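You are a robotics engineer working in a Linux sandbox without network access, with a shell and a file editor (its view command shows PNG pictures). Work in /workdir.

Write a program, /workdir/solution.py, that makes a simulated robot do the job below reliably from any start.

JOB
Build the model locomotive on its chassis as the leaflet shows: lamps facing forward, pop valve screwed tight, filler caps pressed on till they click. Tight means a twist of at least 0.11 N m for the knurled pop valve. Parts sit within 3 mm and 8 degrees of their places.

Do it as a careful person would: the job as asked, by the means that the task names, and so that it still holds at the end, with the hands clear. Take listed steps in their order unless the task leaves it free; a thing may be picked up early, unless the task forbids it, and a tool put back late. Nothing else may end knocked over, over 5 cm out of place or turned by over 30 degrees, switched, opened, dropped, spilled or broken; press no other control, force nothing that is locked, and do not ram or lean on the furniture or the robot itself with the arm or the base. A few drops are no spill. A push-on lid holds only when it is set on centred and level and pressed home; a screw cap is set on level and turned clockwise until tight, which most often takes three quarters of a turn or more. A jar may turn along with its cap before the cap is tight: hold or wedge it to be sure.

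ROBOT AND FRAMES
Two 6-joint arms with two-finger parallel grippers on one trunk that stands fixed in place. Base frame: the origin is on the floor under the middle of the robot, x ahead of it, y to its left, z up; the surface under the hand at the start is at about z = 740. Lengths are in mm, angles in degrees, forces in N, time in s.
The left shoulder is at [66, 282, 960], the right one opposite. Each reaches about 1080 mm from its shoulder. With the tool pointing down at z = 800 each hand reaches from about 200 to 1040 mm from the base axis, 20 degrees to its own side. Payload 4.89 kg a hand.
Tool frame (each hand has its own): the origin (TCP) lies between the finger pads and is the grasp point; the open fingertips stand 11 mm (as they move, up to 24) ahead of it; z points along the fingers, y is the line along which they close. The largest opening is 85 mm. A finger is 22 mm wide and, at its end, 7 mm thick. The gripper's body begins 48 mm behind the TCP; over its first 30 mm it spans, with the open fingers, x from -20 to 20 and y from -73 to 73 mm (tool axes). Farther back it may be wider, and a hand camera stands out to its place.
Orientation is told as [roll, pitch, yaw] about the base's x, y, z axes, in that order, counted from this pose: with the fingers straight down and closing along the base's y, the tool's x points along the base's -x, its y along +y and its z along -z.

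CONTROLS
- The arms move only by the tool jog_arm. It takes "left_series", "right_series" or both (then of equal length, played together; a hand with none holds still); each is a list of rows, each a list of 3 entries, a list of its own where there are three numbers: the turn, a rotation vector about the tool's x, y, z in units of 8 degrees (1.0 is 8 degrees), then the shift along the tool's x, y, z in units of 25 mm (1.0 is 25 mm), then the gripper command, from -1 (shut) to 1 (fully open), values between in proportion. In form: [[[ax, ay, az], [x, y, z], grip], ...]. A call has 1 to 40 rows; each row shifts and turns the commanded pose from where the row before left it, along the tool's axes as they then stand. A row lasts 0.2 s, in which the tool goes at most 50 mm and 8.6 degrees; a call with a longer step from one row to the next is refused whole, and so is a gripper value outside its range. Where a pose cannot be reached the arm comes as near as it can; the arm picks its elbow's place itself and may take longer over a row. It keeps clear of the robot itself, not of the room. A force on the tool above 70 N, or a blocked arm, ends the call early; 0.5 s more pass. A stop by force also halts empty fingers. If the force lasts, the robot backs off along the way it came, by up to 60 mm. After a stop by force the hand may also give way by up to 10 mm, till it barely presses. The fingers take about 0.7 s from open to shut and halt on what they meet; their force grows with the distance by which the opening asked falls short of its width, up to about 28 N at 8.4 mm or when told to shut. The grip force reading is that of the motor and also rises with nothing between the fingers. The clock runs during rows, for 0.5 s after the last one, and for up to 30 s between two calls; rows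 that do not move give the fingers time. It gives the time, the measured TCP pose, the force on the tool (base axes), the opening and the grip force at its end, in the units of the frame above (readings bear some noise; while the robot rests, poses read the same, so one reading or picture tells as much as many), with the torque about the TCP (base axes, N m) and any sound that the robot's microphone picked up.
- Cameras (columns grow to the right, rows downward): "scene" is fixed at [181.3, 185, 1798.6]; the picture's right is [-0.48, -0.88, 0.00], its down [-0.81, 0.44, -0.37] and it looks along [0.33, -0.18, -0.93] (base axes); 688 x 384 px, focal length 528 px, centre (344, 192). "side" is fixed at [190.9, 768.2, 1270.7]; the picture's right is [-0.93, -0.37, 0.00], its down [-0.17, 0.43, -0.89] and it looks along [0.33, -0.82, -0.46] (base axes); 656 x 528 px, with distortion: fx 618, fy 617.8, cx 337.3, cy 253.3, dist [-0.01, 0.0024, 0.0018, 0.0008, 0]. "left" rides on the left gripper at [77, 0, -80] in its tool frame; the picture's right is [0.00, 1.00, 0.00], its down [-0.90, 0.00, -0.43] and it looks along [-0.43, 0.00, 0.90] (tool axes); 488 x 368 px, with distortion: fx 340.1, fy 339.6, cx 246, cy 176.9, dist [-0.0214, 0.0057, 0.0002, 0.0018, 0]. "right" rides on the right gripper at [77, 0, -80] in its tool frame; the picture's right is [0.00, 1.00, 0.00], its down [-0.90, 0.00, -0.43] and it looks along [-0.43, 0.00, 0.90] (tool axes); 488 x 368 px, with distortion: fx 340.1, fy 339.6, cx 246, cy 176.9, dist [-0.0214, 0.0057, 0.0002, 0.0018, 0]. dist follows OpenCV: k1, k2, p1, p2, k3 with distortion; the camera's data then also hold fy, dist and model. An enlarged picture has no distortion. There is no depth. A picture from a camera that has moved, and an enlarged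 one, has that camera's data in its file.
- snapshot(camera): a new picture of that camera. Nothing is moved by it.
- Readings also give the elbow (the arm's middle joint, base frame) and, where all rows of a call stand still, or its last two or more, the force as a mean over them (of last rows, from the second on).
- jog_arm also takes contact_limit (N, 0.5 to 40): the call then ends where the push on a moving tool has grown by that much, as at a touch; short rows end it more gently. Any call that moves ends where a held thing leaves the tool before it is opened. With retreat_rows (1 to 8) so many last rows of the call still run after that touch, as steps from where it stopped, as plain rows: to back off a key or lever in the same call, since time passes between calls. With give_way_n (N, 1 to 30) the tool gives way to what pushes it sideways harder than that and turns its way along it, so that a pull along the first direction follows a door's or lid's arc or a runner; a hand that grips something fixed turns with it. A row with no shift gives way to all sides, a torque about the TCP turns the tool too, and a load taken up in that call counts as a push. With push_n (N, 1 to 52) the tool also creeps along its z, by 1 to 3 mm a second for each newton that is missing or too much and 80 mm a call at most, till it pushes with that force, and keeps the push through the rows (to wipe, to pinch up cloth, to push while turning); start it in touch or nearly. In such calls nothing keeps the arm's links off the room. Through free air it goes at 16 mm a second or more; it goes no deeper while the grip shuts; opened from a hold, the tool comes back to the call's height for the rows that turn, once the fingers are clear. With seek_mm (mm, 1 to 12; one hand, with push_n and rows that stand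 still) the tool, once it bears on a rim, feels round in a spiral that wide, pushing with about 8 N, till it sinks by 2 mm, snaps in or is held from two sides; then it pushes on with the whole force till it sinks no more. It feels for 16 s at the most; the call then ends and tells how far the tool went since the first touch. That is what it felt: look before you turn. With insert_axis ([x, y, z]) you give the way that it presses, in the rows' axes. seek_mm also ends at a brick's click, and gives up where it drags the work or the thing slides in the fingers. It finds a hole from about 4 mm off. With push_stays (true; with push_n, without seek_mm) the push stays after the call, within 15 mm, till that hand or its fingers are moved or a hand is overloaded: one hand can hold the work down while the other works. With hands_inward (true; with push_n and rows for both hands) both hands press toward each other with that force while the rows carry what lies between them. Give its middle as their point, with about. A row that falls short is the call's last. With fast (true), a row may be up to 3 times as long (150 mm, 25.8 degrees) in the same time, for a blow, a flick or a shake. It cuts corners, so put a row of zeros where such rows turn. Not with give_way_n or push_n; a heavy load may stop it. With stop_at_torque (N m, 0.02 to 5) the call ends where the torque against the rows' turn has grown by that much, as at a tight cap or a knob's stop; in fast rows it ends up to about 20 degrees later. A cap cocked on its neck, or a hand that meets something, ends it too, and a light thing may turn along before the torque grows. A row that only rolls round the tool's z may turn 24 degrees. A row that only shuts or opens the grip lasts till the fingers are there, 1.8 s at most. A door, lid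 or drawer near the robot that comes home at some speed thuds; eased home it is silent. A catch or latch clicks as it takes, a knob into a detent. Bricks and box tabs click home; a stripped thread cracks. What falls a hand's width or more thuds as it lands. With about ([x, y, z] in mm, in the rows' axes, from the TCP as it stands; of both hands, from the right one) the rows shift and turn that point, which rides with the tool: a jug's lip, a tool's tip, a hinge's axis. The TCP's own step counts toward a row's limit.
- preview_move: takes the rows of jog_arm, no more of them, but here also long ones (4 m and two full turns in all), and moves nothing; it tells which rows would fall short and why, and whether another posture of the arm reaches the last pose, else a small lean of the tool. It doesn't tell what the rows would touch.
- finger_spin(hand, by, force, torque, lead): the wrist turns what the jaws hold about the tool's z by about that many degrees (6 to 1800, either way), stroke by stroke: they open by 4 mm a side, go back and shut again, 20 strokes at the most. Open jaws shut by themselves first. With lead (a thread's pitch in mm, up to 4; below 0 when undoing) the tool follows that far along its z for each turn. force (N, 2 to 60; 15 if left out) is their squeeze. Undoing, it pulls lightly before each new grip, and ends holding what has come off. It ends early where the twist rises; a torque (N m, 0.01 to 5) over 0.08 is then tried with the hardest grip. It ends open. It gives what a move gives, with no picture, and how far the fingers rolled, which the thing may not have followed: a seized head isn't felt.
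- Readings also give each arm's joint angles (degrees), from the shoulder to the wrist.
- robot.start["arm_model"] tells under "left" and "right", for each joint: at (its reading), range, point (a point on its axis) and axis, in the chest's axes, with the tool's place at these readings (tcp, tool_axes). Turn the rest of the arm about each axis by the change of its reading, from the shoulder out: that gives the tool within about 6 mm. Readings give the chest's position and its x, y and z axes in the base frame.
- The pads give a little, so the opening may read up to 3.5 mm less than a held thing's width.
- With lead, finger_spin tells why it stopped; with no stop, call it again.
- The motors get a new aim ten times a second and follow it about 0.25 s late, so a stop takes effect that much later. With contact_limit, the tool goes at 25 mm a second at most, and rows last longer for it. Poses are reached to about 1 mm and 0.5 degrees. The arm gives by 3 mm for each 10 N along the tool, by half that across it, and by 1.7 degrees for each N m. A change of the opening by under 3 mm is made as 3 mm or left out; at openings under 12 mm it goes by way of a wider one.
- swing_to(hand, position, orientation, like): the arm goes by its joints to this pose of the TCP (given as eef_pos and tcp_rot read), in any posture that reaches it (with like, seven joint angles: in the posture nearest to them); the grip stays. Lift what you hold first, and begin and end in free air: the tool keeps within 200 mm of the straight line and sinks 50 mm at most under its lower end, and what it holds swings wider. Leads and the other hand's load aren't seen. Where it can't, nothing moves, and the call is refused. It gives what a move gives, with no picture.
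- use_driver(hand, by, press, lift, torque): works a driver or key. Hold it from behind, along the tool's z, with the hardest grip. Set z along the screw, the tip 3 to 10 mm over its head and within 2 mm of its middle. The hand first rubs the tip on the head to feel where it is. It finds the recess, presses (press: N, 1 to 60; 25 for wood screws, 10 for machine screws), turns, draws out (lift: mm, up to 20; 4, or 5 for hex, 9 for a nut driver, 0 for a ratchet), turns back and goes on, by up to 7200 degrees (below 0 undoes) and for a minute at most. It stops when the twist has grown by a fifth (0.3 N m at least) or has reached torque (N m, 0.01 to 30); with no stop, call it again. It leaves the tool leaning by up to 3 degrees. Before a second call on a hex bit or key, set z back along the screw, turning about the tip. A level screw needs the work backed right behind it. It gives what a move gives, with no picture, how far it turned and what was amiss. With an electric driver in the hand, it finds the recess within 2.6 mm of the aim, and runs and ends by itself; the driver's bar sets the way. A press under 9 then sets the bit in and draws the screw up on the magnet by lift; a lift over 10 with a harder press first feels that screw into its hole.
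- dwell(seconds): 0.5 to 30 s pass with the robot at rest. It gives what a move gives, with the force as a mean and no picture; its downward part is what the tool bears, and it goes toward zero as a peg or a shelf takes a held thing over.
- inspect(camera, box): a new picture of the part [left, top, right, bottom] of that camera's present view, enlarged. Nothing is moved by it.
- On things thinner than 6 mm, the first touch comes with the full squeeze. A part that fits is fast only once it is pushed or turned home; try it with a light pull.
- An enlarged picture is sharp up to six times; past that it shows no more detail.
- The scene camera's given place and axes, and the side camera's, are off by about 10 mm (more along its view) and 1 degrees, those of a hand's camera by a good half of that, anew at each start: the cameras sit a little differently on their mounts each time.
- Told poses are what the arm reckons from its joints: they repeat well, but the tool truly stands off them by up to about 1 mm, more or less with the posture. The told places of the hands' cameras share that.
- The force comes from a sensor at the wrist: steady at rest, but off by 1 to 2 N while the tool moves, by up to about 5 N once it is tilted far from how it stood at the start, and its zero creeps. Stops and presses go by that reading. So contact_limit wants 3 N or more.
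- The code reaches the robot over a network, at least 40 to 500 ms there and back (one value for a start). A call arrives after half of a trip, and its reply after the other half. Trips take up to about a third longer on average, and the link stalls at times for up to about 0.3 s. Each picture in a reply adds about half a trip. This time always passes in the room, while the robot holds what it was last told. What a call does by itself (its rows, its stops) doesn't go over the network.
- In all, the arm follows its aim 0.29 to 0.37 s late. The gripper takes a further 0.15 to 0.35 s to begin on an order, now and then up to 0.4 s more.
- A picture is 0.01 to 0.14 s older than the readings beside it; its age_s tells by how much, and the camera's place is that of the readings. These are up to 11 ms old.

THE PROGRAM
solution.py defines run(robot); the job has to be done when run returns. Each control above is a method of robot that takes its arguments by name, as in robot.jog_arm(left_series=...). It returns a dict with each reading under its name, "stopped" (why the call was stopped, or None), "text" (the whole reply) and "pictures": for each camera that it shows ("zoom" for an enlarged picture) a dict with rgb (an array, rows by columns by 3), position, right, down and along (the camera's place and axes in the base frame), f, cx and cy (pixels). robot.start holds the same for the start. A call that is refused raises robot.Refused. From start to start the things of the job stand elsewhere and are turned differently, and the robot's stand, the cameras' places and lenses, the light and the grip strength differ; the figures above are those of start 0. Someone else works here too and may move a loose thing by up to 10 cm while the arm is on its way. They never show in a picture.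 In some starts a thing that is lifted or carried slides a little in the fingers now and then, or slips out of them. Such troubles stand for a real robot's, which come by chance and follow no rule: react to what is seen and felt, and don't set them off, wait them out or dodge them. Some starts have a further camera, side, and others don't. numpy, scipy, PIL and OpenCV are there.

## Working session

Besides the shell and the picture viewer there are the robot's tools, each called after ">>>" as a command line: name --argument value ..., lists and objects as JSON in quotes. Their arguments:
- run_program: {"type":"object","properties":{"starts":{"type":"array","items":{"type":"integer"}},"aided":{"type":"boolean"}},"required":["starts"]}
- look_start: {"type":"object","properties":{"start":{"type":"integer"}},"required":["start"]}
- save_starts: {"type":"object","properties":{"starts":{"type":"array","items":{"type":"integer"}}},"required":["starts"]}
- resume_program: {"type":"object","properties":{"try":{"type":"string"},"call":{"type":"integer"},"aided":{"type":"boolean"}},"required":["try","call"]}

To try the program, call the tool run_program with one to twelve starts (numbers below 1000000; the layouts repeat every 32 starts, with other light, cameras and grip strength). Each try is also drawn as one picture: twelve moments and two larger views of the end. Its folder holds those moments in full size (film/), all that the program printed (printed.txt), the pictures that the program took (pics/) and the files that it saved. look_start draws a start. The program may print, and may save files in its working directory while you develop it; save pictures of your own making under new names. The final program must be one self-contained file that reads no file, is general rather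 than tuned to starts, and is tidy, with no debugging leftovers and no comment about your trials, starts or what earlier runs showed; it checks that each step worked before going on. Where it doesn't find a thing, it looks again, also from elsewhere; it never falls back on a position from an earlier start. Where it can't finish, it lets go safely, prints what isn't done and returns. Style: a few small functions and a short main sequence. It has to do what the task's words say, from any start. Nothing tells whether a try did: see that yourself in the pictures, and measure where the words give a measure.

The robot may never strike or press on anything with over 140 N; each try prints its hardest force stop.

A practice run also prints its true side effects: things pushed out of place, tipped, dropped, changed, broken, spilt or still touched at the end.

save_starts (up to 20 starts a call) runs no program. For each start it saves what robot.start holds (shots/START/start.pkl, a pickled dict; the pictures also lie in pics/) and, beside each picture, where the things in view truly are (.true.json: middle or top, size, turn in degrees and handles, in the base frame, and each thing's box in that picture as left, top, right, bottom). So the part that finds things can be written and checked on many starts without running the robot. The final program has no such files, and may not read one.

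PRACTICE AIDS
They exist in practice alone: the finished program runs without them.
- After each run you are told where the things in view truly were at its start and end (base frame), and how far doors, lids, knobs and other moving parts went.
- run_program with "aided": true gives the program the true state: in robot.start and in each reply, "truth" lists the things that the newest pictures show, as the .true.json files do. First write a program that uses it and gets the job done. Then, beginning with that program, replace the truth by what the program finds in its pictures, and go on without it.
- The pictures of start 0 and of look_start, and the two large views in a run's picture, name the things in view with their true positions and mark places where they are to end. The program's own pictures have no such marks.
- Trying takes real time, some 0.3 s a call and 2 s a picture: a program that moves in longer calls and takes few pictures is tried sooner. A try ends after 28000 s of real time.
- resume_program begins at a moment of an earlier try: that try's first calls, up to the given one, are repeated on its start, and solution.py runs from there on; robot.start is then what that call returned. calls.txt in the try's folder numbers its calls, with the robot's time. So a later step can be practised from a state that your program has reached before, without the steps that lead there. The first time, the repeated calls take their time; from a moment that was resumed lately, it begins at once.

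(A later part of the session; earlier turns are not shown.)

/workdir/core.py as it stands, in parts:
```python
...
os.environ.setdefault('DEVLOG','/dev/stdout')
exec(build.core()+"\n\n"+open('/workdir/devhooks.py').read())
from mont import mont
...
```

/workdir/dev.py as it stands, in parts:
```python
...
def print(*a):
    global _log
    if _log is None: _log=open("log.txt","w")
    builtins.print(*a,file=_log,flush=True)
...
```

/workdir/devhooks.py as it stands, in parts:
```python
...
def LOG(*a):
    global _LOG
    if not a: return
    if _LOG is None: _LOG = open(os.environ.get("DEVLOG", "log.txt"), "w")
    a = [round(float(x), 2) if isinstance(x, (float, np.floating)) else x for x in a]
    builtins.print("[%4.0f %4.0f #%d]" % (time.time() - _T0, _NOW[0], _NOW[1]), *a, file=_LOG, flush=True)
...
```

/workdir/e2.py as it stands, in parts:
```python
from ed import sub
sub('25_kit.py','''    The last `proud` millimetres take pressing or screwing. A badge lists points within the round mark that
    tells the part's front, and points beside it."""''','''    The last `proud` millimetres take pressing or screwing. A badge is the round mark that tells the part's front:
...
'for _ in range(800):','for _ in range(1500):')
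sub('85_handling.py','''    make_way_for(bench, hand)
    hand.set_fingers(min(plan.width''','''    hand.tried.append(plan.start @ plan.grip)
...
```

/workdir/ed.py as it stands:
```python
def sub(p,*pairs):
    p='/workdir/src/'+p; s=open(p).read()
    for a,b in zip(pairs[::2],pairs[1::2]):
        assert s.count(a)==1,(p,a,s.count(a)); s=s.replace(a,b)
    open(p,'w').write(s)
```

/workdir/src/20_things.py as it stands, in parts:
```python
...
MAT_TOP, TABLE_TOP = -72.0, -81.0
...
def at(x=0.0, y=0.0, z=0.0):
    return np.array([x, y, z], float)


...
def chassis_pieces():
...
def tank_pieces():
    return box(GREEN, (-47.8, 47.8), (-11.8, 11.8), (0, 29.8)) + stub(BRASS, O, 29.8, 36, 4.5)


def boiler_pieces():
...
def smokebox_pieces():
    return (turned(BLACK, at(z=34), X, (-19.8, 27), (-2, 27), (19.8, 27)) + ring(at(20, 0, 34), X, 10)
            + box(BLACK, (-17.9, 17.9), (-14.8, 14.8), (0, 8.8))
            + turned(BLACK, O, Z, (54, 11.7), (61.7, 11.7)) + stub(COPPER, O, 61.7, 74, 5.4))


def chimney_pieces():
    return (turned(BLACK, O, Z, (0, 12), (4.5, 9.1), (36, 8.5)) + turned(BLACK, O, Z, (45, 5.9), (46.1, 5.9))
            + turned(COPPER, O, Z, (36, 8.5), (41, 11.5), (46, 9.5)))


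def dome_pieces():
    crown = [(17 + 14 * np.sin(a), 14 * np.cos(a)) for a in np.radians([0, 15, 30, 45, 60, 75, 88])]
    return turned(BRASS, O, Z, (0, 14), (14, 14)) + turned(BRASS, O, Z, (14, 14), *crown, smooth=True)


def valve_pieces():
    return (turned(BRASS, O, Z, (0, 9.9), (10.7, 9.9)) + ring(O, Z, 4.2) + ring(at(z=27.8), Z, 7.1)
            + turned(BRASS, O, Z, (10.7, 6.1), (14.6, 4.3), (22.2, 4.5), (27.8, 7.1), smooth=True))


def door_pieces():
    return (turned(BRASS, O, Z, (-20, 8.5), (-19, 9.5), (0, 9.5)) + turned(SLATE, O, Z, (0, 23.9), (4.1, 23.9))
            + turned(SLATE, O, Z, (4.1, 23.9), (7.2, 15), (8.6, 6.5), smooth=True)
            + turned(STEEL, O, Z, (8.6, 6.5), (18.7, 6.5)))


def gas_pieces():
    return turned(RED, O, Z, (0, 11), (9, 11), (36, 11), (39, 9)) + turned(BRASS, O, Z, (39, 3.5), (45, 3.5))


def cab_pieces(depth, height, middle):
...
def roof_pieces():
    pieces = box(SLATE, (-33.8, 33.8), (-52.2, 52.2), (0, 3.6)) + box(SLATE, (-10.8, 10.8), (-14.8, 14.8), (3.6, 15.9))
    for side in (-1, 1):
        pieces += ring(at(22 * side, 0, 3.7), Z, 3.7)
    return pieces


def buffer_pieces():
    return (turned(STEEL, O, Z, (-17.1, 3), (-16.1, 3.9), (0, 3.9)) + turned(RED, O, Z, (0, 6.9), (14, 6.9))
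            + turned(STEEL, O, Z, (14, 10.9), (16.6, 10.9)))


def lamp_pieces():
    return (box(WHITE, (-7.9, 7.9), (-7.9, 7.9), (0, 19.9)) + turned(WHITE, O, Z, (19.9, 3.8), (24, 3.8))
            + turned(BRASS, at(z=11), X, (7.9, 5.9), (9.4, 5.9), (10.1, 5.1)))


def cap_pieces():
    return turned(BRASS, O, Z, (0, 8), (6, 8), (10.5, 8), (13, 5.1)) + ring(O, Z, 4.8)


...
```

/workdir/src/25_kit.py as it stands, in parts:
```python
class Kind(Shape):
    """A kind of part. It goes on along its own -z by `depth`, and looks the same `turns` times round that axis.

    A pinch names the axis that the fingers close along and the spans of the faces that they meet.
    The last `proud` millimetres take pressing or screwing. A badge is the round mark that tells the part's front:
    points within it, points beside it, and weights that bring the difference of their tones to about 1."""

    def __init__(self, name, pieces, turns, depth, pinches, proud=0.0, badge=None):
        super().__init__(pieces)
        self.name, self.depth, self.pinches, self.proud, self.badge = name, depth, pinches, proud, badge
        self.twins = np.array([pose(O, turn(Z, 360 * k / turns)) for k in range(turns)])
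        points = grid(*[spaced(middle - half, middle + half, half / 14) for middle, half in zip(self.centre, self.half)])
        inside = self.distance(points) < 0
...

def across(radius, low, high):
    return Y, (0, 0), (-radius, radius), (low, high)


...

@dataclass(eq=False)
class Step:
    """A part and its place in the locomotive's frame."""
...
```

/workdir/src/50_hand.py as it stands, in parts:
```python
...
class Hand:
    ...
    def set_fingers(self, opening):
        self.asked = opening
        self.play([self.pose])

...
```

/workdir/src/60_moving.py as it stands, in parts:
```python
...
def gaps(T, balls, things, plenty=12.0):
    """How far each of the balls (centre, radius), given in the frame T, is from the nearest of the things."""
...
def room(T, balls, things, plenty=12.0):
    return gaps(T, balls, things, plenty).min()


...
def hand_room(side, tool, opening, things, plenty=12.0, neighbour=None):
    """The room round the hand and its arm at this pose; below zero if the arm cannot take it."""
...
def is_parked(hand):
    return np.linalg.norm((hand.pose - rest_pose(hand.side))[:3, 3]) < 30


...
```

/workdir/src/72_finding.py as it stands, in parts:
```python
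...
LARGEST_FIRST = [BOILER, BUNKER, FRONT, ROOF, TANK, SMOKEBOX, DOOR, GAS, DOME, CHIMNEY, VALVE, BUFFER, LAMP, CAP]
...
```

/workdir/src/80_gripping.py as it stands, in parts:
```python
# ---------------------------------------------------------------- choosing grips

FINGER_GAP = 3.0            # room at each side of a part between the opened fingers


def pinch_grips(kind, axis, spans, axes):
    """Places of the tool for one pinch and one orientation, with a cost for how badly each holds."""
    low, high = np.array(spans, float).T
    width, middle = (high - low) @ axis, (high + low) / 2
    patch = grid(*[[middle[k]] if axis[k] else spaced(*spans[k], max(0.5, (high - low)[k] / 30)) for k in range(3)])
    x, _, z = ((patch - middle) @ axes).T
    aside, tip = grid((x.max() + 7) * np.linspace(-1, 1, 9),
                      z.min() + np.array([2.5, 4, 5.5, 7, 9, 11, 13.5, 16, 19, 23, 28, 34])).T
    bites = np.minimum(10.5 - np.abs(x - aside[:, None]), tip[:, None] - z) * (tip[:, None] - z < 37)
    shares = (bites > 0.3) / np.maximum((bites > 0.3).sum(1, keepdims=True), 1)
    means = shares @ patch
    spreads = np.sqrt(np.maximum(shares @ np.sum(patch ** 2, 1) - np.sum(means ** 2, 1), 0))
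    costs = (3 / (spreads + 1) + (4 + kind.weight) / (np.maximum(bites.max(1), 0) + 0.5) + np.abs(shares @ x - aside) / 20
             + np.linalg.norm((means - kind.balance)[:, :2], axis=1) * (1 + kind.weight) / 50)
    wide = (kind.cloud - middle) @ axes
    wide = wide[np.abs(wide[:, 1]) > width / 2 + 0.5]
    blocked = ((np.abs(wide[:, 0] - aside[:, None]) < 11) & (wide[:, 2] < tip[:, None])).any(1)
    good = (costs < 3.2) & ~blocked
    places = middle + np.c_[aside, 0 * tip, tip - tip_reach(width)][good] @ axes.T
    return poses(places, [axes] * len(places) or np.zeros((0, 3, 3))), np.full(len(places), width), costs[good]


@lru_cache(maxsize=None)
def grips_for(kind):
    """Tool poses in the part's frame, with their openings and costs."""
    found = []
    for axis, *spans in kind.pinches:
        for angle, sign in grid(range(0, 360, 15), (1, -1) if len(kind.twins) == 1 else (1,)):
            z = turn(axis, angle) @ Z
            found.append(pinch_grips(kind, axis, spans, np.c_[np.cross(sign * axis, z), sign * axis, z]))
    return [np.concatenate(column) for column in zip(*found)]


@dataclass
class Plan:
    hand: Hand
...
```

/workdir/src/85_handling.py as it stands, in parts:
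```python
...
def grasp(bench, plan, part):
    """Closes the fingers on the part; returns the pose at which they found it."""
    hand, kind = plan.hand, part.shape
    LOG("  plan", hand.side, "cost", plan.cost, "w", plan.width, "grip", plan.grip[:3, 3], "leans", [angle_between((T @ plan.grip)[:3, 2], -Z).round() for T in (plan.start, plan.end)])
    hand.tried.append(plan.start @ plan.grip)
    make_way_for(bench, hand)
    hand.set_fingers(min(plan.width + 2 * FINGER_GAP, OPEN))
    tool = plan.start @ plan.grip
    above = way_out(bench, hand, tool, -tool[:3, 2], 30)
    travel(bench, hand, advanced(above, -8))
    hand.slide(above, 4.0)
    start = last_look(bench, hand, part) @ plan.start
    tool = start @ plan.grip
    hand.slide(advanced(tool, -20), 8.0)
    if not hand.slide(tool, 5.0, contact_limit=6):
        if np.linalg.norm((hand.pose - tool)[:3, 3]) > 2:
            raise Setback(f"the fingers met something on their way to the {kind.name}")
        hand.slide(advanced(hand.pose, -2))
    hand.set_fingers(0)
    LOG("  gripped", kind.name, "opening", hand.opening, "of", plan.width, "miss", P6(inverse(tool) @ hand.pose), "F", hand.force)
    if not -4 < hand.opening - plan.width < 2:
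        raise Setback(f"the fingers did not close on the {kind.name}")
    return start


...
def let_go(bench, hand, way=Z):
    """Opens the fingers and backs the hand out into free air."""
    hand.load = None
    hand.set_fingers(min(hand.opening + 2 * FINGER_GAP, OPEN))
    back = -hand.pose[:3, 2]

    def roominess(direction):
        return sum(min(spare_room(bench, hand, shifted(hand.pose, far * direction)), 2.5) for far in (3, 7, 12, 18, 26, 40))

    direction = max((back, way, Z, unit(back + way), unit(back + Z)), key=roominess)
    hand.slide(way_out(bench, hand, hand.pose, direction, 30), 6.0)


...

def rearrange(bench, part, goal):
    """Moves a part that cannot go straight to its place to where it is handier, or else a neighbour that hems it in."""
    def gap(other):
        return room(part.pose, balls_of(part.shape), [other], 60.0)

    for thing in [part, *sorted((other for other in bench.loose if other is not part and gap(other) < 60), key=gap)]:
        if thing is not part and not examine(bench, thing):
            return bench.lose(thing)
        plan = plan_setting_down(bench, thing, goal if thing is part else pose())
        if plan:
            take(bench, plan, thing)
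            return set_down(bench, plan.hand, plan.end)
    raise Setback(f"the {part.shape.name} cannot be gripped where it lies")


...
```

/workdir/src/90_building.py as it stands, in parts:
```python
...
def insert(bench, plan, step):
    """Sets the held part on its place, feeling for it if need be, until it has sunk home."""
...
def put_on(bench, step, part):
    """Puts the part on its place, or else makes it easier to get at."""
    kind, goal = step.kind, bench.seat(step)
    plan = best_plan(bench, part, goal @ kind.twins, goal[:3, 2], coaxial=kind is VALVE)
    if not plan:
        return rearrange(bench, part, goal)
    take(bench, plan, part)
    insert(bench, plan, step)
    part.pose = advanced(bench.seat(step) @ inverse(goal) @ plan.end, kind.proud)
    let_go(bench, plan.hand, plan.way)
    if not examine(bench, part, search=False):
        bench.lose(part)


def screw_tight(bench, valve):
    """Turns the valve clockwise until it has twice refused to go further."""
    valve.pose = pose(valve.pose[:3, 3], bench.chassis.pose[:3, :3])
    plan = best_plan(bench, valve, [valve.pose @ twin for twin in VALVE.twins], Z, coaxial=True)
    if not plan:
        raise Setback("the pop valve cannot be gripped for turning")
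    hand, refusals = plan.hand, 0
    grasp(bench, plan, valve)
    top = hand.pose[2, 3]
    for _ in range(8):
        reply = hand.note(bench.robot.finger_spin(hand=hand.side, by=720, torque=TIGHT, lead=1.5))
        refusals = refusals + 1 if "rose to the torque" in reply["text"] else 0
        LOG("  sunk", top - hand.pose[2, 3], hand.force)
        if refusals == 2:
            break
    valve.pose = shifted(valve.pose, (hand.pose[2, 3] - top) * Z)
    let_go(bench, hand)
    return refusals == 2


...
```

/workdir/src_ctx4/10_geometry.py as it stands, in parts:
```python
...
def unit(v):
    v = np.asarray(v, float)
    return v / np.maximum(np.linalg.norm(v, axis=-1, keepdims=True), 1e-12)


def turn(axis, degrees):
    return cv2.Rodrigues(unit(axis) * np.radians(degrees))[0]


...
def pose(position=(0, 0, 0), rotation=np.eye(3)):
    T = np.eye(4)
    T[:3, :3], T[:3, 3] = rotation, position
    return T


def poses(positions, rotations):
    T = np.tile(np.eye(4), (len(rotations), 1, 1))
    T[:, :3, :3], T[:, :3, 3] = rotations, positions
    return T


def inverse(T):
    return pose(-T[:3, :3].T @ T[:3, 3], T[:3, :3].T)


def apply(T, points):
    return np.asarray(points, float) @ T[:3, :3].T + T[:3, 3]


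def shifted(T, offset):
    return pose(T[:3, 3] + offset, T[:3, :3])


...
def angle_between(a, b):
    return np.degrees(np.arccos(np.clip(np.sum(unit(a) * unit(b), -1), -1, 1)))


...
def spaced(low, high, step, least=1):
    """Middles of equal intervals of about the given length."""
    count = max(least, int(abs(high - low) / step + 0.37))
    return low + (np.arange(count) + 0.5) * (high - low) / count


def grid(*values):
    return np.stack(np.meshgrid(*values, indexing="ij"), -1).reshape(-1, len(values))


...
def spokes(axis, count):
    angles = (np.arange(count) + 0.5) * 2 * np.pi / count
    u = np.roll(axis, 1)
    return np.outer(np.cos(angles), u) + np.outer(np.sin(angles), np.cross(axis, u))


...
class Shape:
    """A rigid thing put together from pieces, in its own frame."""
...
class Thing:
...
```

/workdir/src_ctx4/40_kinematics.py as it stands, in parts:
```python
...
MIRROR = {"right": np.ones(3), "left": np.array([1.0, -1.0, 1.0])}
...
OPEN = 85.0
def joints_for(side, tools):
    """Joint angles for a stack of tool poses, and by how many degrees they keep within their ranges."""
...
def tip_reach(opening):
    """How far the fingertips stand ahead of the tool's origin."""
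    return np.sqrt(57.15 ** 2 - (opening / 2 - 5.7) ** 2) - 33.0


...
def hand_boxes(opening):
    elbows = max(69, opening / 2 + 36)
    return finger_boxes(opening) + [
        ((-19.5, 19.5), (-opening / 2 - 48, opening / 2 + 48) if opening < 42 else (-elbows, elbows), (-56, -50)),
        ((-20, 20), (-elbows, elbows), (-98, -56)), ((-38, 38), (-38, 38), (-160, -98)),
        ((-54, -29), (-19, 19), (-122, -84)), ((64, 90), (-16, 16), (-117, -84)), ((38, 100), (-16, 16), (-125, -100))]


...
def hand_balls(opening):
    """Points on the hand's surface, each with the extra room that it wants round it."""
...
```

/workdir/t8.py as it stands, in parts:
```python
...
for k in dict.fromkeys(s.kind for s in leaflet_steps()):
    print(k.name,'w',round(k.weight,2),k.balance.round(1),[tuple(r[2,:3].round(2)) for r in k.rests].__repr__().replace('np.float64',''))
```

```bash
cd /workdir && python3 - <<'EOF'
import sys; sys.path.insert(0,'/workdir')
from ed import sub
p='/workdir/src/25_kit.py'; s=open(p).read()
i=s.index('def across('); j=s.index('@dataclass(eq=False)\nclass Step')
s=s[:i]+'''def pinch(axis, *spans, frame=pose()):
    """A way to grip: the axis that the fingers close along and the spans of the faces that they meet, in some frame."""
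    return axis, spans, frame


def across(radius, low, high):
    return pinch(Y, (0, 0), (-radius, radius), (low, high))


def endwise(radius, low, high):
    return pinch(Z, (-radius, radius), (-radius, radius), (low, high))


ROUND = 24
CHASSIS = Shape(chassis_pieces())
TANK = Kind("side tank", tank_pieces(), 2, 8,
            [pinch(Y, (-36, 36), (-11.8, 11.8), (0, 29.8)), pinch(Z, (8, 47), (-11.8, 11.8), (0, 29.8)),
             pinch(X, (-4.5, 4.5), (0, 0), (30, 35))])
CAP = Kind("filler cap", cap_pieces(), ROUND, 6, [across(8, 0, 10.5), endwise(4, 0, 13)], proud=2.0)
BOILER = Kind("boiler", boiler_pieces(), 1, 8,
              [pinch(X, (-31, 28.9), (0, 0), (59, 67)),
               *[pinch(Y, (-50, 50), (-23.9, 23.9), (0, 0), frame=pose(34 * Z, turn(X, roll))) for roll in range(-60, 61, 20)]])
SMOKEBOX = Kind("smokebox", smokebox_pieces(), 1, 8,
                [pinch(Y, (-19.8, 19.8), (-27, 27), (34, 34)), pinch(X, (-19.8, 19.8), (-18, 18), (16, 54))],
                badge=(at(19.8, 0, 34) + 6 * spokes(X, 12), at(19.8, 0, 34) + 15 * spokes(X, 12), at(-1, -1, -1)))
CHIMNEY = Kind("chimney", chimney_pieces(), ROUND, 12, [across(8.8, 5, 36), across(11.5, 40, 42), endwise(7, 0, 46)])
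DOME = Kind("dome", dome_pieces(), ROUND, 13, [across(14, 0, 17), endwise(2, 0, 31)])
VALVE = Kind("pop valve", valve_pieces(), ROUND, 9, [across(9.9, 0, 10.7), across(7.1, 26.3, 27.8), endwise(5, 0, 27.8)],
             proud=4.5)
DOOR = Kind("smokebox door", door_pieces(), ROUND, 20,
            [across(6.5, 8.6, 18.7), across(23.9, 0, 4.1), across(9.5, -19, 0), endwise(4.5, -20, 18.7)])
GAS = Kind("gas tank", gas_pieces(), ROUND, 8, [across(11, 0, 36), endwise(2.5, 0, 45)])
BUNKER = Kind("coal bunker", cab_pieces(10.7, 35, 7.2), 1, 8,
              [pinch(X, (3.4, 11), (-45, 45), (84, 89.8)), pinch(X, (-10.7, 10.7), (-48, 48), (0, 35)),
               pinch(Z, (-10.7, 5.8), (-36, 36), (0, 35)), pinch(Y, (7.2, 7.2), (-2.5, 2.5), (90, 96))])
FRONT = Kind("cab front", cab_pieces(7.8, 9, 0), 2, 8,
             [pinch(X, (-3.8, 3.8), (-45, 45), (84, 89.8)), pinch(X, (-1.4, 1.4), (-48, 48), (12, 52)),
              pinch(Z, (1.4, 7.8), (-36, 36), (0, 9)), across(2.5, 90, 96)])
ROOF = Kind("cab roof", roof_pieces(), 2, 7,
            [pinch(X, (-10.8, 10.8), (-14.8, 14.8), (3.6, 16)), pinch(Y, (-10.8, 10.8), (-14.8, 14.8), (3.6, 16)),
             pinch(X, (-33.8, 33.8), (-50, 50), (0, 3.6))])
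BUFFER = Kind("buffer", buffer_pieces(), ROUND, 17, [across(6.9, 0, 14), across(10.9, 14, 16.6), endwise(2, -17.1, 16.6)])
LAMP = Kind("lamp", lamp_pieces(), 1, 9,
            [pinch(Y, (-7.9, 7.9), (-7.9, 7.9), (0, 19.9)), pinch(X, (-7.9, 10), (-4.5, 4.5), (6, 16)), endwise(3, 0, 24)],
            badge=(at(10.1, 0, 11) + 2.5 * spokes(X, 12), grid([7.9], (-6, 6), (2, 3, 4, 17, 18)), at(5, 0, -5)))


'''+s[j:]
open(p,'w').write(s)
sub('25_kit.py','''    A pinch names the axis that the fingers close along and the spans of the faces that they meet.
''','')
open('/workdir/src/80_gripping.py','w').write('''# ---------------------------------------------------------------- choosing grips

FINGER_GAP = 3.0            # room at each side of a part between the opened fingers
LEAST_ROOM = 0.7


@dataclass
class Grips:
    tools: np.ndarray       # poses in the part's frame
    widths: np.ndarray
    holds: np.ndarray       # costs for how badly each holds
    levers: np.ndarray      # the part's weight twists it out of the fingers where this, taken level, reaches 1

    def __getitem__(self, picks):
        return Grips(*(column[picks] for column in vars(self).values()))

    def strains(self, places):
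        """For each grip and each pose of the part, costs for the tool's lean and the twist in the fingers."""
        ups = np.einsum("ni,gij->gnj", places[:, 2, :3], self.tools[:, :3, :3])
        leans, twists = angle_between(ups, -Z), np.linalg.norm(np.cross(self.levers[:, None], ups), axis=2)
        return np.where((leans < 95) & (twists < 1), (leans / 55) ** 2 + 4 * twists ** 2, np.inf)


def pinch_grips(kind, axis, spans, frame, axes):
    """The columns of the grips for one pinch and one orientation of the tool."""
    low, high = np.array(spans, float).T
    width, middle = (high - low) @ axis, (high + low) / 2
    patch = grid(*[[middle[k]] if axis[k] else spaced(*spans[k], max(0.5, (high - low)[k] / 30)) for k in range(3)])
    x, _, z = ((patch - middle) @ axes).T
    aside, tip = grid((x.max() + 7) * np.linspace(-1, 1, 9),
                      z.min() + np.array([2.5, 4, 5.5, 7, 9, 11, 13.5, 16, 19, 23, 28, 34])).T
    bites = np.minimum(10.5 - np.abs(x - aside[:, None]), tip[:, None] - z) * (tip[:, None] - z < 37)
    shares = (bites > 0.3) / np.maximum((bites > 0.3).sum(1, keepdims=True), 1)
    means = shares @ patch
    spreads = np.sqrt(np.maximum(shares @ np.sum(patch ** 2, 1) - np.sum(means ** 2, 1), 0))
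    levers = apply(inverse(frame), kind.balance) - means
    costs = (3 / (spreads + 1) + (4 + kind.weight) / (np.maximum(bites.max(1), 0) + 0.5) + np.abs(shares @ x - aside) / 20
             + np.linalg.norm(levers[:, :2], axis=1) / 50)
    wide = (apply(inverse(frame), kind.cloud) - middle) @ axes
    wide = wide[np.abs(np.abs(wide[:, 1]) - width / 2 - 9.5) < 9]
    blocked = ((np.abs(wide[:, 0] - aside[:, None]) < 11) & (wide[:, 2] < tip[:, None])).any(1)
    good = (costs < 3.2) & ~blocked
    tools = frame @ poses(middle + np.c_[aside, 0 * tip, tip - tip_reach(width)] @ axes.T, [axes] * len(tip))
    levers = levers @ axes * (kind.weight / 30 / (spreads + 1))[:, None]
    return tools[good], np.full(good.sum(), width), costs[good], levers[good]


@lru_cache(maxsize=None)
def grips_for(kind):
    found = []
    for axis, spans, frame in kind.pinches:
        angles = [0] if axis is Z and len(kind.twins) == ROUND else range(0, 360, 15)
        for angle, sign in grid(angles, (1, -1) if axis is Z or len(kind.twins) == 1 else (1,)):
            z = turn(axis, angle) @ (X if axis is Z else Z)
            found.append(pinch_grips(kind, axis, spans, frame, np.c_[np.cross(sign * axis, z), sign * axis, z]))
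    return Grips(*map(np.concatenate, zip(*found)))


@dataclass
class Plan:
    hand: Hand
    grip: np.ndarray        # the tool in the part's frame
    width: float
    start: np.ndarray       # the part where it is taken
    end: np.ndarray         # the part where it is let go
    way: np.ndarray         # the direction that it comes from to get there
    cost: float


def opened(width):
    return min(width + 2 * FINGER_GAP, OPEN)


def tightness(gap):
    return np.where(gap > LEAST_ROOM, 1.6 / np.clip(gap, LEAST_ROOM, 4) - 0.4, np.inf)


def first_costs(hand, grips, places, things):
    """For each grip and place: costs for the posture and for repeating a failure, and for crowded fingertips."""
    costs = grips.strains(places)
    tight, (g, n) = np.full(costs.shape, np.inf), np.nonzero(np.isfinite(costs))
    tools = places[n] @ grips.tools[g]
    margins = joints_for(hand.side, tools)[1]
    beyond = np.maximum(tools[:, 1, 3] * MIRROR[hand.side][1], 0)
    repeats = sum(np.exp(-np.sum(((tools - tried)[:, :3] / [0.6, 0.6, 0.6, 25]) ** 2, (1, 2))) for tried in hand.tried)
    costs[g, n] += 1.5 / np.maximum(margins, 1.5) + beyond / 300 + 0.7 * repeats
    g, n, tools, least = (column[margins > 1.5] for column in (g, n, tools, np.full(len(g), 4.0)))
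    for x, sign, out in grid((-11, 11), (-1, 1), (0, FINGER_GAP + 7.5)) if len(g) else ():
        corners = np.c_[x + 0 * least, sign * (grips.widths[g] / 2 + out), tip_reach(grips.widths[g]), 1 + 0 * least]
        least = np.minimum(least, gaps(pose(), np.einsum("nij,nj->ni", tools, corners) * [1, 1, 1, 0], things, 4.0))
    tight[g, n] = tightness(least)
    return costs, tight


def working_room(side, tool, width, direction, things):
    """The least room that the hand has while its fingers work at this pose, and on its way there."""
    least = 4.0
    for way, opening in ((0, opened(width)), (0, width), (10, opened(width)), (25, opened(width)), (50, opened(width))):
        if least > LEAST_ROOM:
            least = hand_room(side, shifted(tool, way * direction), opening, things, least)
    return least


def plan_grip(bench, hand, part, grips, ends, way):
    """The best of the grips that takes the part as it lies and lets it go at one of the end poses, or None.

    Costs start out as hopeful guesses, which are put right one by one for whichever grip is in the lead."""
    things, places = bench.things(part), [level(part) @ part.shape.twins, np.array(ends)]
    for place in places:
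        costs, tight = first_costs(hand, grips, place[:ROUND], things) if place is places[0] else (grips.strains(place), 0)
        grips = grips[np.isfinite(costs + tight).any(1)]
    costs, tight = zip(*[first_costs(hand, grips, place, things) for place in places])
    checked, doubts = [np.zeros(cost.shape, bool) for cost in costs], [np.zeros(cost.shape) for cost in costs]
    best, holds, fitting = [(cost + more).min(1) for cost, more in zip(costs, tight)], grips.holds.copy(), set()
    for _ in range(1500):
        totals = holds + best[0] + best[1]
        if np.isinf(totals).all():
            break
        g = totals.argmin()
        grip, width = grips.tools[g], grips.widths[g]
        picks = [(costs[k][g] + tight[k][g] + doubts[k][g]).argmin() for k in (0, 1)]
        unchecked = [k for k in (0, 1) if not checked[k][g, picks[k]]]
        if unchecked:
            k = unchecked[0]
            pick, tool = picks[k], places[k][picks[k]] @ grip
            least = working_room(hand.side, tool, width, way if k else -tool[:3, 2], things)
            alike = (np.abs(grips.tools - grip)[:, :3, :3].max((1, 2)) < 1e-6) & (grips.widths == width)
            doubts[k][alike & ~checked[k][:, pick], pick] += 0.15 * min(tightness(least) - tight[k][g, pick], 2.0)
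            tight[k][g, pick], doubts[k][g, pick], checked[k][g, pick] = tightness(least), 0, True
            tight[k][alike & (np.linalg.norm((grips.tools - grip)[:, :3, 3], axis=1) < -least), pick] = np.inf
            best[k][alike] = (costs[k][alike] + tight[k][alike] + doubts[k][alike]).min(1)
        elif room(grip, hand_balls(round(width) + 2), [Thing(part.shape, pose())]) > 0.3:
            return Plan(hand, grip, width, places[0][picks[0]], places[1][picks[1]], way, totals[g])
        else:
            holds[g] = np.inf
    return None


def level(part):
    """The part's pose; a round part's is rolled about its axis until its y is level."""
    if len(part.shape.twins) < ROUND:
        return part.pose
    z = part.pose[:3, 2]
    y = unit(np.cross(Z, z) + 1e-6 * Y)
    return pose(part.pose[:3, 3], np.c_[np.cross(y, z), y, z])


def best_plan(bench, part, ends, way, for_screwing=False):
    grips = grips_for(part.shape)
    if for_screwing:
        grips = grips[(np.linalg.norm(grips.tools[:, :2, 2:], axis=(1, 2)) < 0.01) & (grips.widths == grips.widths[0])]
    plans = [plan_grip(bench, hand, part, grips, ends, way) for hand in bench.hands]
    return min(filter(None, plans), key=lambda plan: plan.cost + 0.3 * is_parked(plan.hand), default=None)


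# ---------------------------------------------------------------- turning parts over

def grounded(kind, T):
    return shifted(T, -apply(T, kind.hull)[:, 2].min() * Z)


def ground_costs(kind, T):
    """For each grip, the cost of holding the part at this pose over bare level ground."""
    grips, places = grips_for(kind), T @ kind.twins
    costs = grips.strains(places)
    for width in np.unique(grips.widths):
        spans, these = np.array(hand_boxes(width) + hand_boxes(opened(width))), grips.widths == width
        ups = np.einsum("ni,gij->gnj", places[:, 2], grips.tools[these])
        lows = ups[..., :3] @ spans.mean(2).T - np.abs(ups[..., :3]) @ np.ptp(spans, axis=2).T / 2
        costs[these] += tightness(ups[..., 3] + lows.min(2))
    return costs.min(1)


def releases(kind, rest):
    """Poses, at most a little raised or tilted, from which a part drops into this rest, each with a cost for the drop."""
    found = [(shifted(rest, drop * Z), drop / 5) for drop in (0, 3, 6)]
    for axis in (Y, -Y) if len(kind.twins) == ROUND else (Y, -Y, X, -X):
        tilted = [grounded(kind, pose(O, turn(axis, angle)) @ rest) for angle in range(0, 90, 10)]
        heights = np.array([apply(T, kind.balance)[2] for T in tilted])
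        found += [(tilted[k], 0.8 + (heights[k] - heights[0]) / 20) for k in (2, 4, 6) if all(np.diff(heights[:k + 3]) > 0)]
    return found


@lru_cache(maxsize=None)
def ways_to_set_down(kind):
    """For each rest its releases, with each grip's cost for letting go there and getting the part ready from then on."""
    holds, up = grips_for(kind).holds, X if kind in (DOOR, BUFFER) else Z
    ways = [[(T, drop + ground_costs(kind, T)) for T, drop in releases(kind, rest)] for rest in kind.rests]
    left = np.where(kind.rests[:, 2, :3] @ up == np.max(kind.rests[:, 2, :3] @ up), 0, 30.0)
    for _ in range(3):
        onward = np.min([costs + left[k] for k, each in enumerate(ways) for _, costs in each], axis=0)
        left = np.minimum(left, [np.min(1 + holds + each[0][1] + onward) for each in ways])
    return [[(T, costs + left[k]) for T, costs in each] for k, each in enumerate(ways)]


def free_spot(bench, part):
    """A place on the mat with room all round, handy to the part and to the robot."""
    spots = apply(bench.frame, grid(range(-320, 321, 20), range(-150, 61, 15), [MAT_TOP]))
    standing = [thing for thing in bench.things(part) if apply(thing.pose, thing.shape.hull)[:, 2].max() > spots[0, 2] + 1]
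    clear = np.min([gaps(pose(height * Z), np.c_[spots, np.zeros(len(spots))], standing, 200.0) for height in (5, 50)], 0)
    far = np.linalg.norm(spots - part.centre, axis=1) / 2 + np.abs(np.linalg.norm(spots[:, :2], axis=1) - 500)
    return spots[np.argmin(far / 300 - np.minimum(clear - part.shape.radius, 70) / 20)]


def plan_setting_down(bench, part):
    """The move to a free spot that leaves the least to be done before the part can go on, or None."""
    kind, spot = part.shape, free_spot(bench, part)
    taking, options = grips_for(kind).holds + ground_costs(kind, grounded(kind, level(part))), []
    for ways in ways_to_set_down(kind):
        options += sorted([(np.min(taking + costs), T) for T, costs in ways], key=lambda option: option[0])[:3]
    for total, T in sorted(options, key=lambda option: option[0]):
        ends = [pose(spot, turn(Z, yaw)) @ T @ twin for yaw in range(0, 360, 20) for twin in kind.twins[::-(-len(kind.twins) // 2)]]
        plan = total < np.inf and best_plan(bench, part, ends, Z)
        LOG("  setting down", kind.name, total, T[2].round(2), plan and plan.cost)
        if plan:
            return plan
    return None
''')
sub('85_handling.py','hand.set_fingers(min(plan.width + 2 * FINGER_GAP, OPEN))','hand.set_fingers(opened(plan.width))',
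 'hand.set_fingers(min(hand.opening + 2 * FINGER_GAP, OPEN))','hand.set_fingers(opened(hand.opening))',
 'def rearrange(bench, part, goal):','def rearrange(bench, part):',
 'plan_setting_down(bench, thing, goal if thing is part else pose())','plan_setting_down(bench, thing)')
sub('90_building.py','rearrange(bench, part, goal)','rearrange(bench, part)','coaxial=kind is VALVE','for_screwing=kind is VALVE','Z, coaxial=True','Z, for_screwing=True')
EOF
cat > t25.py <<'EOF'
import core,sys
from core import *
for k in LARGEST_FIRST:
    t0=time.time(); W=ways_to_set_down(k); g=grips_for(k); print(k.name,len(g.holds),'%.1fs'%(time.time()-t0))
    for rest in k.rests:
        taking=g.holds+ground_costs(k,rest)
        o=sorted([(np.min(taking+c),np.argmin(taking+c),i,T) for i,ways in enumerate(W) for T,c in ways],key=lambda o:o[0])[0]
        print('    ',rest[2,:3].round(2),'total %.1f'%o[0],'-> rest',k.rests[o[2]][2,:3].round(2),'via',o[3][2,:3].round(2),'drop %.0f'%apply(o[3],k.hull)[:,2].min(),'w',g.widths[o[1]].round(1),'hold %.1f'%g.holds[o[1]],'leans',[angle_between((T@k.twins@g.tools[o[1]])[:,:3,2],-Z).min().round() for T in (rest,o[3])])
EOF
export OMP_NUM_THREADS=1 OPENBLAS_NUM_THREADS=1; python3 t25.py | sed 's/np.float64//g; s/  */ /g'
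```

```text
boiler 4872 0.4s
 [0. 0.93 0.36] total 2.9 -> rest [0. 0. 1.] via [0. 0. 1.] drop 0 w 47.8 hold 1.7 leans [(29.0), (40.0)]
 [ 0. -0.93 0.36] total 2.9 -> rest [0. 0. 1.] via [0. 0. 1.] drop 0 w 47.8 hold 1.7 leans [(29.0), (40.0)]
 [ 0. 1. -0.07] total inf -> rest [0. 0.93 0.36] via [0. 0.93 0.36] drop 0 w 59.9 hold 3.1 leans [(4.0), (21.0)]
 [ 0. -1. -0.09] total inf -> rest [0. 0.93 0.36] via [0. 0.93 0.36] drop 0 w 59.9 hold 3.1 leans [(175.0), (21.0)]
 [ 0. 0.87 -0.49] total inf -> rest [0. 0.93 0.36] via [0. 0.93 0.36] drop 0 w 59.9 hold 3.1 leans [(30.0), (21.0)]
 [0. 0. 1.] total 1.5 -> rest [0. 0. 1.] via [0. 0. 1.] drop 0 w 47.8 hold 1.5 leans [(0.0), (0.0)]
 [ 0.09 0. -1. ] total 6.6 -> rest [1. 0. 0.] via [1. 0. 0.] drop 0 w 47.8 hold 1.3 leans [(25.0), (60.0)]
 [-1. 0. 0.] total 2.8 -> rest [0. 0. 1.] via [0. 0. 1.] drop 0 w 47.8 hold 1.3 leans [(60.0), (30.0)]
 [1. 0. 0.] total 2.8 -> rest [0. 0. 1.] via [0. 0. 1.] drop 0 w 47.8 hold 1.3 leans [(60.0), (30.0)]
coal bunker 4404 0.3s
 [-1. 0. 0.] total 5.6 -> rest [0. 0. 1.] via [ 0. -0.64 0.77] drop 0 w 35.0 hold 1.4 leans [(30.0), (71.0)]
 [1. 0. 0.] total inf -> rest [-1. 0. 0.] via [-1. 0. 0.] drop -0 w 7.6 hold 3.2 leans [(90.0), (90.0)]
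 [0. 0. 1.] total 1.0 -> rest [0. 0. 1.] via [0. 0. 1.] drop 0 w 21.4 hold 1.0 leans [(0.0), (0.0)]
 [ 0. -1. 0.] total 2.6 -> rest [0. 0. 1.] via [0. 0. 1.] drop 0 w 21.4 hold 1.1 leans [(60.0), (30.0)]
 [0. 1. 0.] total 2.6 -> rest [0. 0. 1.] via [0. 0. 1.] drop 0 w 21.4 hold 1.1 leans [(60.0), (30.0)]
cab front 1516 0.2s
 [ 1. 0. -0.05] total 7.8 -> rest [0. 1. 0.] via [0. 1. 0.] drop 0 w 9.0 hold 2.0 leans [(15.0), (75.0)]
 [0. 0. 1.] total 1.0 -> rest [0. 0. 1.] via [0. 0. 1.] drop 0 w 7.6 hold 1.0 leans [(0.0), (0.0)]
 [0. 1. 0.] total 2.6 -> rest [0. 0. 1.] via [0. 0. 1.] drop 0 w 7.6 hold 0.8 leans [(60.0), (30.0)]
cab roof 1784 0.2s
 [0. 0. 1.] total 0.8 -> rest [0. 0. 1.] via [0. 0. 1.] drop 0 w 29.6 hold 0.8 leans [(0.0), (0.0)]
 [ 0. 0. -1.] total 6.5 -> rest [ 0. -1. 0.] via [ 0. -1. 0.] drop 0 w 67.6 hold 1.4 leans [(30.0), (60.0)]
 [1. 0. 0.] total 2.7 -> rest [0. 0. 1.] via [0. 0. 1.] drop 0 w 29.6 hold 1.1 leans [(60.0), (30.0)]
 [ 0. -1. 0.] total 2.6 -> rest [0. 0. 1.] via [0. 0. 1.] drop 0 w 21.6 hold 1.1 leans [(60.0), (30.0)]
side tank 3481 0.3s
 [0. 1. 0.] total 5.7 -> rest [0. 0. 1.] via [-0.64 0. 0.77] drop 0 w 29.8 hold 1.4 leans [(30.0), (71.0)]
 [0. 0. 1.] total 0.9 -> rest [0. 0. 1.] via [0. 0. 1.] drop 0 w 23.6 hold 0.9 leans [(0.0), (0.0)]
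 [-0. 0.6 -0.8] total 6.3 -> rest [1. 0. 0.] via [1. 0. 0.] drop 0 w 23.6 hold 1.2 leans [(55.0), (45.0)]
 [ 0. 0. -1.] total 5.9 -> rest [1. 0. 0.] via [1. 0. 0.] drop 0 w 23.6 hold 1.0 leans [(30.0), (60.0)]
 [1. 0. 0.] total 2.5 -> rest [0. 0. 1.] via [0. 0. 1.] drop 0 w 23.6 hold 1.0 leans [(60.0), (30.0)]
smokebox 5948 0.3s
 [-1. 0. 0.] total 2.3 -> rest [0. 0. 1.] via [0. 0. 1.] drop 0 w 54.0 hold 1.0 leans [(45.0), (45.0)]
 [1. 0. 0.] total 2.3 -> rest [0. 0. 1.] via [0. 0. 1.] drop 0 w 54.0 hold 1.0 leans [(45.0), (45.0)]
 [0. 0.92 0.39] total 1.7 -> rest [0. 0. 1.] via [0. 0. 1.] drop 0 w 39.6 hold 0.9 leans [(37.0), (30.0)]
 [ 0. -0.92 0.39] total 1.7 -> rest [0. 0. 1.] via [0. 0. 1.] drop 0 w 39.6 hold 0.9 leans [(37.0), (30.0)]
 [ 0. 1. -0.04] total 2.4 -> rest [0. 0. 1.] via [0. 0. 1.] drop 0 w 39.6 hold 0.9 leans [(47.0), (45.0)]
 [-0. -1. -0.04] total 2.4 -> rest [0. 0. 1.] via [0. 0. 1.] drop 0 w 39.6 hold 0.9 leans [(47.0), (45.0)]
 [-0. 0.88 -0.48] total 3.3 -> rest [0. 0. 1.] via [0. 0. 1.] drop 0 w 39.6 hold 0.9 leans [(59.0), (60.0)]
 [-0. -0.88 -0.48] total 3.3 -> rest [0. 0. 1.] via [0. 0. 1.] drop 0 w 39.6 hold 0.9 leans [(59.0), (60.0)]
 [0. 0. 1.] total 0.9 -> rest [0. 0. 1.] via [0. 0. 1.] drop 0 w 39.6 hold 0.9 leans [(0.0), (0.0)]
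 [ 0. 0. -1.] total 5.1 -> rest [ 0. -0.92 0.39] via [ 0. -0.8 -0.6] drop 0 w 39.6 hold 0.9 leans [(30.0), (23.0)]
smokebox door 3633 0.6s
 [ 0.64 0. -0.77] total 2.8 -> rest [0.8 0. 0.6] via [0.96 0. 0.29] drop 0 w 19.0 hold 1.1 leans [(35.0), (32.0)]
 [ 0. 0. -1.] total 4.0 -> rest [0.8 0. 0.6] via [0.96 0. 0.29] drop 0 w 19.0 hold 1.1 leans [(60.0), (47.0)]
 [0.8 0. 0.6] total 1.8 -> rest [0.8 0. 0.6] via [0.8 0. 0.6] drop 0 w 47.8 hold 1.8 leans [(7.0), (7.0)]
 [0. 0. 1.] total 2.2 -> rest [0.8 0. 0.6] via [0.8 0. 0.6] drop 0 w 13.0 hold 1.6 leans [(15.0), (38.0)]
gas tank 2166 0.3s
 [1. 0. 0.] total 3.0 -> rest [0. 0. 1.] via [0. 0. 1.] drop 0 w 22.0 hold 1.3 leans [(30.0), (60.0)]
 [0. 0. 1.] total 0.7 -> rest [0. 0. 1.] via [0. 0. 1.] drop 0 w 22.0 hold 0.7 leans [(0.0), (0.0)]
 [ 0. 0. -1.] total 6.3 -> rest [1. 0. 0.] via [ 0.5 0. -0.87] drop 0 w 22.0 hold 0.7 leans [(15.0), (15.0)]
dome 2486 0.4s
 [0. 0. 1.] total 1.1 -> rest [0. 0. 1.] via [0. 0. 1.] drop 0 w 28.0 hold 1.1 leans [(0.0), (0.0)]
 [1. 0. 0.] total 3.1 -> rest [0. 0. 1.] via [-0.34 0. 0.94] drop 0 w 28.0 hold 1.3 leans [(30.0), (40.0)]
chimney 2336 0.3s
 [ 1. 0. -0.01] total 2.9 -> rest [0. 0. 1.] via [0. 0. 1.] drop 0 w 17.6 hold 1.3 leans [(31.0), (60.0)]
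 [ 0. 0. -1.] total 6.7 -> rest [ 1. 0. -0.01] via [ 1. 0. -0.01] drop 0 w 17.6 hold 1.3 leans [(60.0), (29.0)]
 [0. 0. 1.] total 2.3 -> rest [0. 0. 1.] via [0. 0. 1.] drop 0 w 23.0 hold 2.3 leans [(0.0), (0.0)]
pop valve 3466 0.6s
 [0. 0. 1.] total 1.7 -> rest [0. 0. 1.] via [0. 0. 1.] drop 0 w 19.8 hold 1.5 leans [(0.0), (0.0)]
 [1. 0. 0.] total 4.3 -> rest [0. 0. 1.] via [0.34 0. 0.94] drop 0 w 19.8 hold 2.0 leans [(15.0), (55.0)]
 [ 0. 0. -1.] total 8.0 -> rest [1. 0. 0.] via [ 0.77 0. -0.64] drop 0 w 19.8 hold 1.1 leans [(30.0), (20.0)]
buffer 3228 0.6s
 [0.97 0. 0.23] total 1.8 -> rest [0.97 0. 0.23] via [0.97 0. 0.23] drop -0 w 13.8 hold 1.8 leans [(2.0), (2.0)]
 [ 0. 0. -1.] total 3.2 -> rest [0.97 0. 0.23] via [ 0.89 0. -0.45] drop 0 w 13.8 hold 1.3 leans [(15.0), (48.0)]
 [0. 0. 1.] total 3.7 -> rest [0.97 0. 0.23] via [0.6 0. 0.8] drop 0 w 21.8 hold 2.1 leans [(15.0), (22.0)]
lamp 14212 0.4s
 [ 0. -1. 0.] total 3.4 -> rest [0. 0. 1.] via [ 0. -0.34 0.94] drop 0 w 17.9 hold 1.5 leans [(30.0), (40.0)]
 [0. 1. 0.] total 3.4 -> rest [0. 0. 1.] via [0. 0.34 0.94] drop 0 w 17.9 hold 1.5 leans [(30.0), (40.0)]
 [1. 0. 0.] total 2.7 -> rest [0. 0. 1.] via [0. 0. 1.] drop 0 w 15.8 hold 1.1 leans [(45.0), (45.0)]
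 [-1. 0. 0.] total 2.5 -> rest [0. 0. 1.] via [0. 0. 1.] drop 0 w 15.8 hold 1.2 leans [(45.0), (45.0)]
 [0. 0. 1.] total 0.8 -> rest [0. 0. 1.] via [0. 0. 1.] drop 0 w 15.8 hold 0.8 leans [(0.0), (0.0)]
 [-0.8 -0.6 0. ] total 4.6 -> rest [0. 0. 1.] via [-0.34 0. 0.94] drop 0 w 15.8 hold 1.9 leans [(40.0), (55.0)]
 [-0.79 0.62 -0. ] total 4.7 -> rest [0. 0. 1.] via [-0.34 0. 0.94] drop 0 w 15.8 hold 1.9 leans [(41.0), (55.0)]
 [ 0.71 0. -0.71] total 4.7 -> rest [0. 0. 1.] via [0.34 0. 0.94] drop 0 w 15.8 hold 1.4 leans [(60.0), (55.0)]
 [ 0. 0. -1.] total 5.5 -> rest [-1. 0. 0.] via [-0.5 0. -0.87] drop 0 w 15.8 hold 0.8 leans [(15.0), (15.0)]
filler cap 2648 0.6s
 [0. 0. 1.] total 1.7 -> rest [0. 0. 1.] via [0. 0. 1.] drop 0 w 16.0 hold 1.5 leans [(0.0), (0.0)]
 [ 0. 0. -1.] total 10.9 -> rest [1. 0. 0.] via [1. 0. 0.] drop 6 w 16.0 hold 2.1 leans [(60.0), (30.0)]
 [1. 0. 0.] total 4.8 -> rest [0. 0. 1.] via [-0.34 0. 0.94] drop 0 w 16.0 hold 2.2 leans [(60.0), (10.0)]
 [ 0.66 0. -0.75] total 8.6 -> rest [1. 0. 0.] via [1. 0. 0.] drop 3 w 16.0 hold 1.4 leans [(19.0), (30.0)]
```

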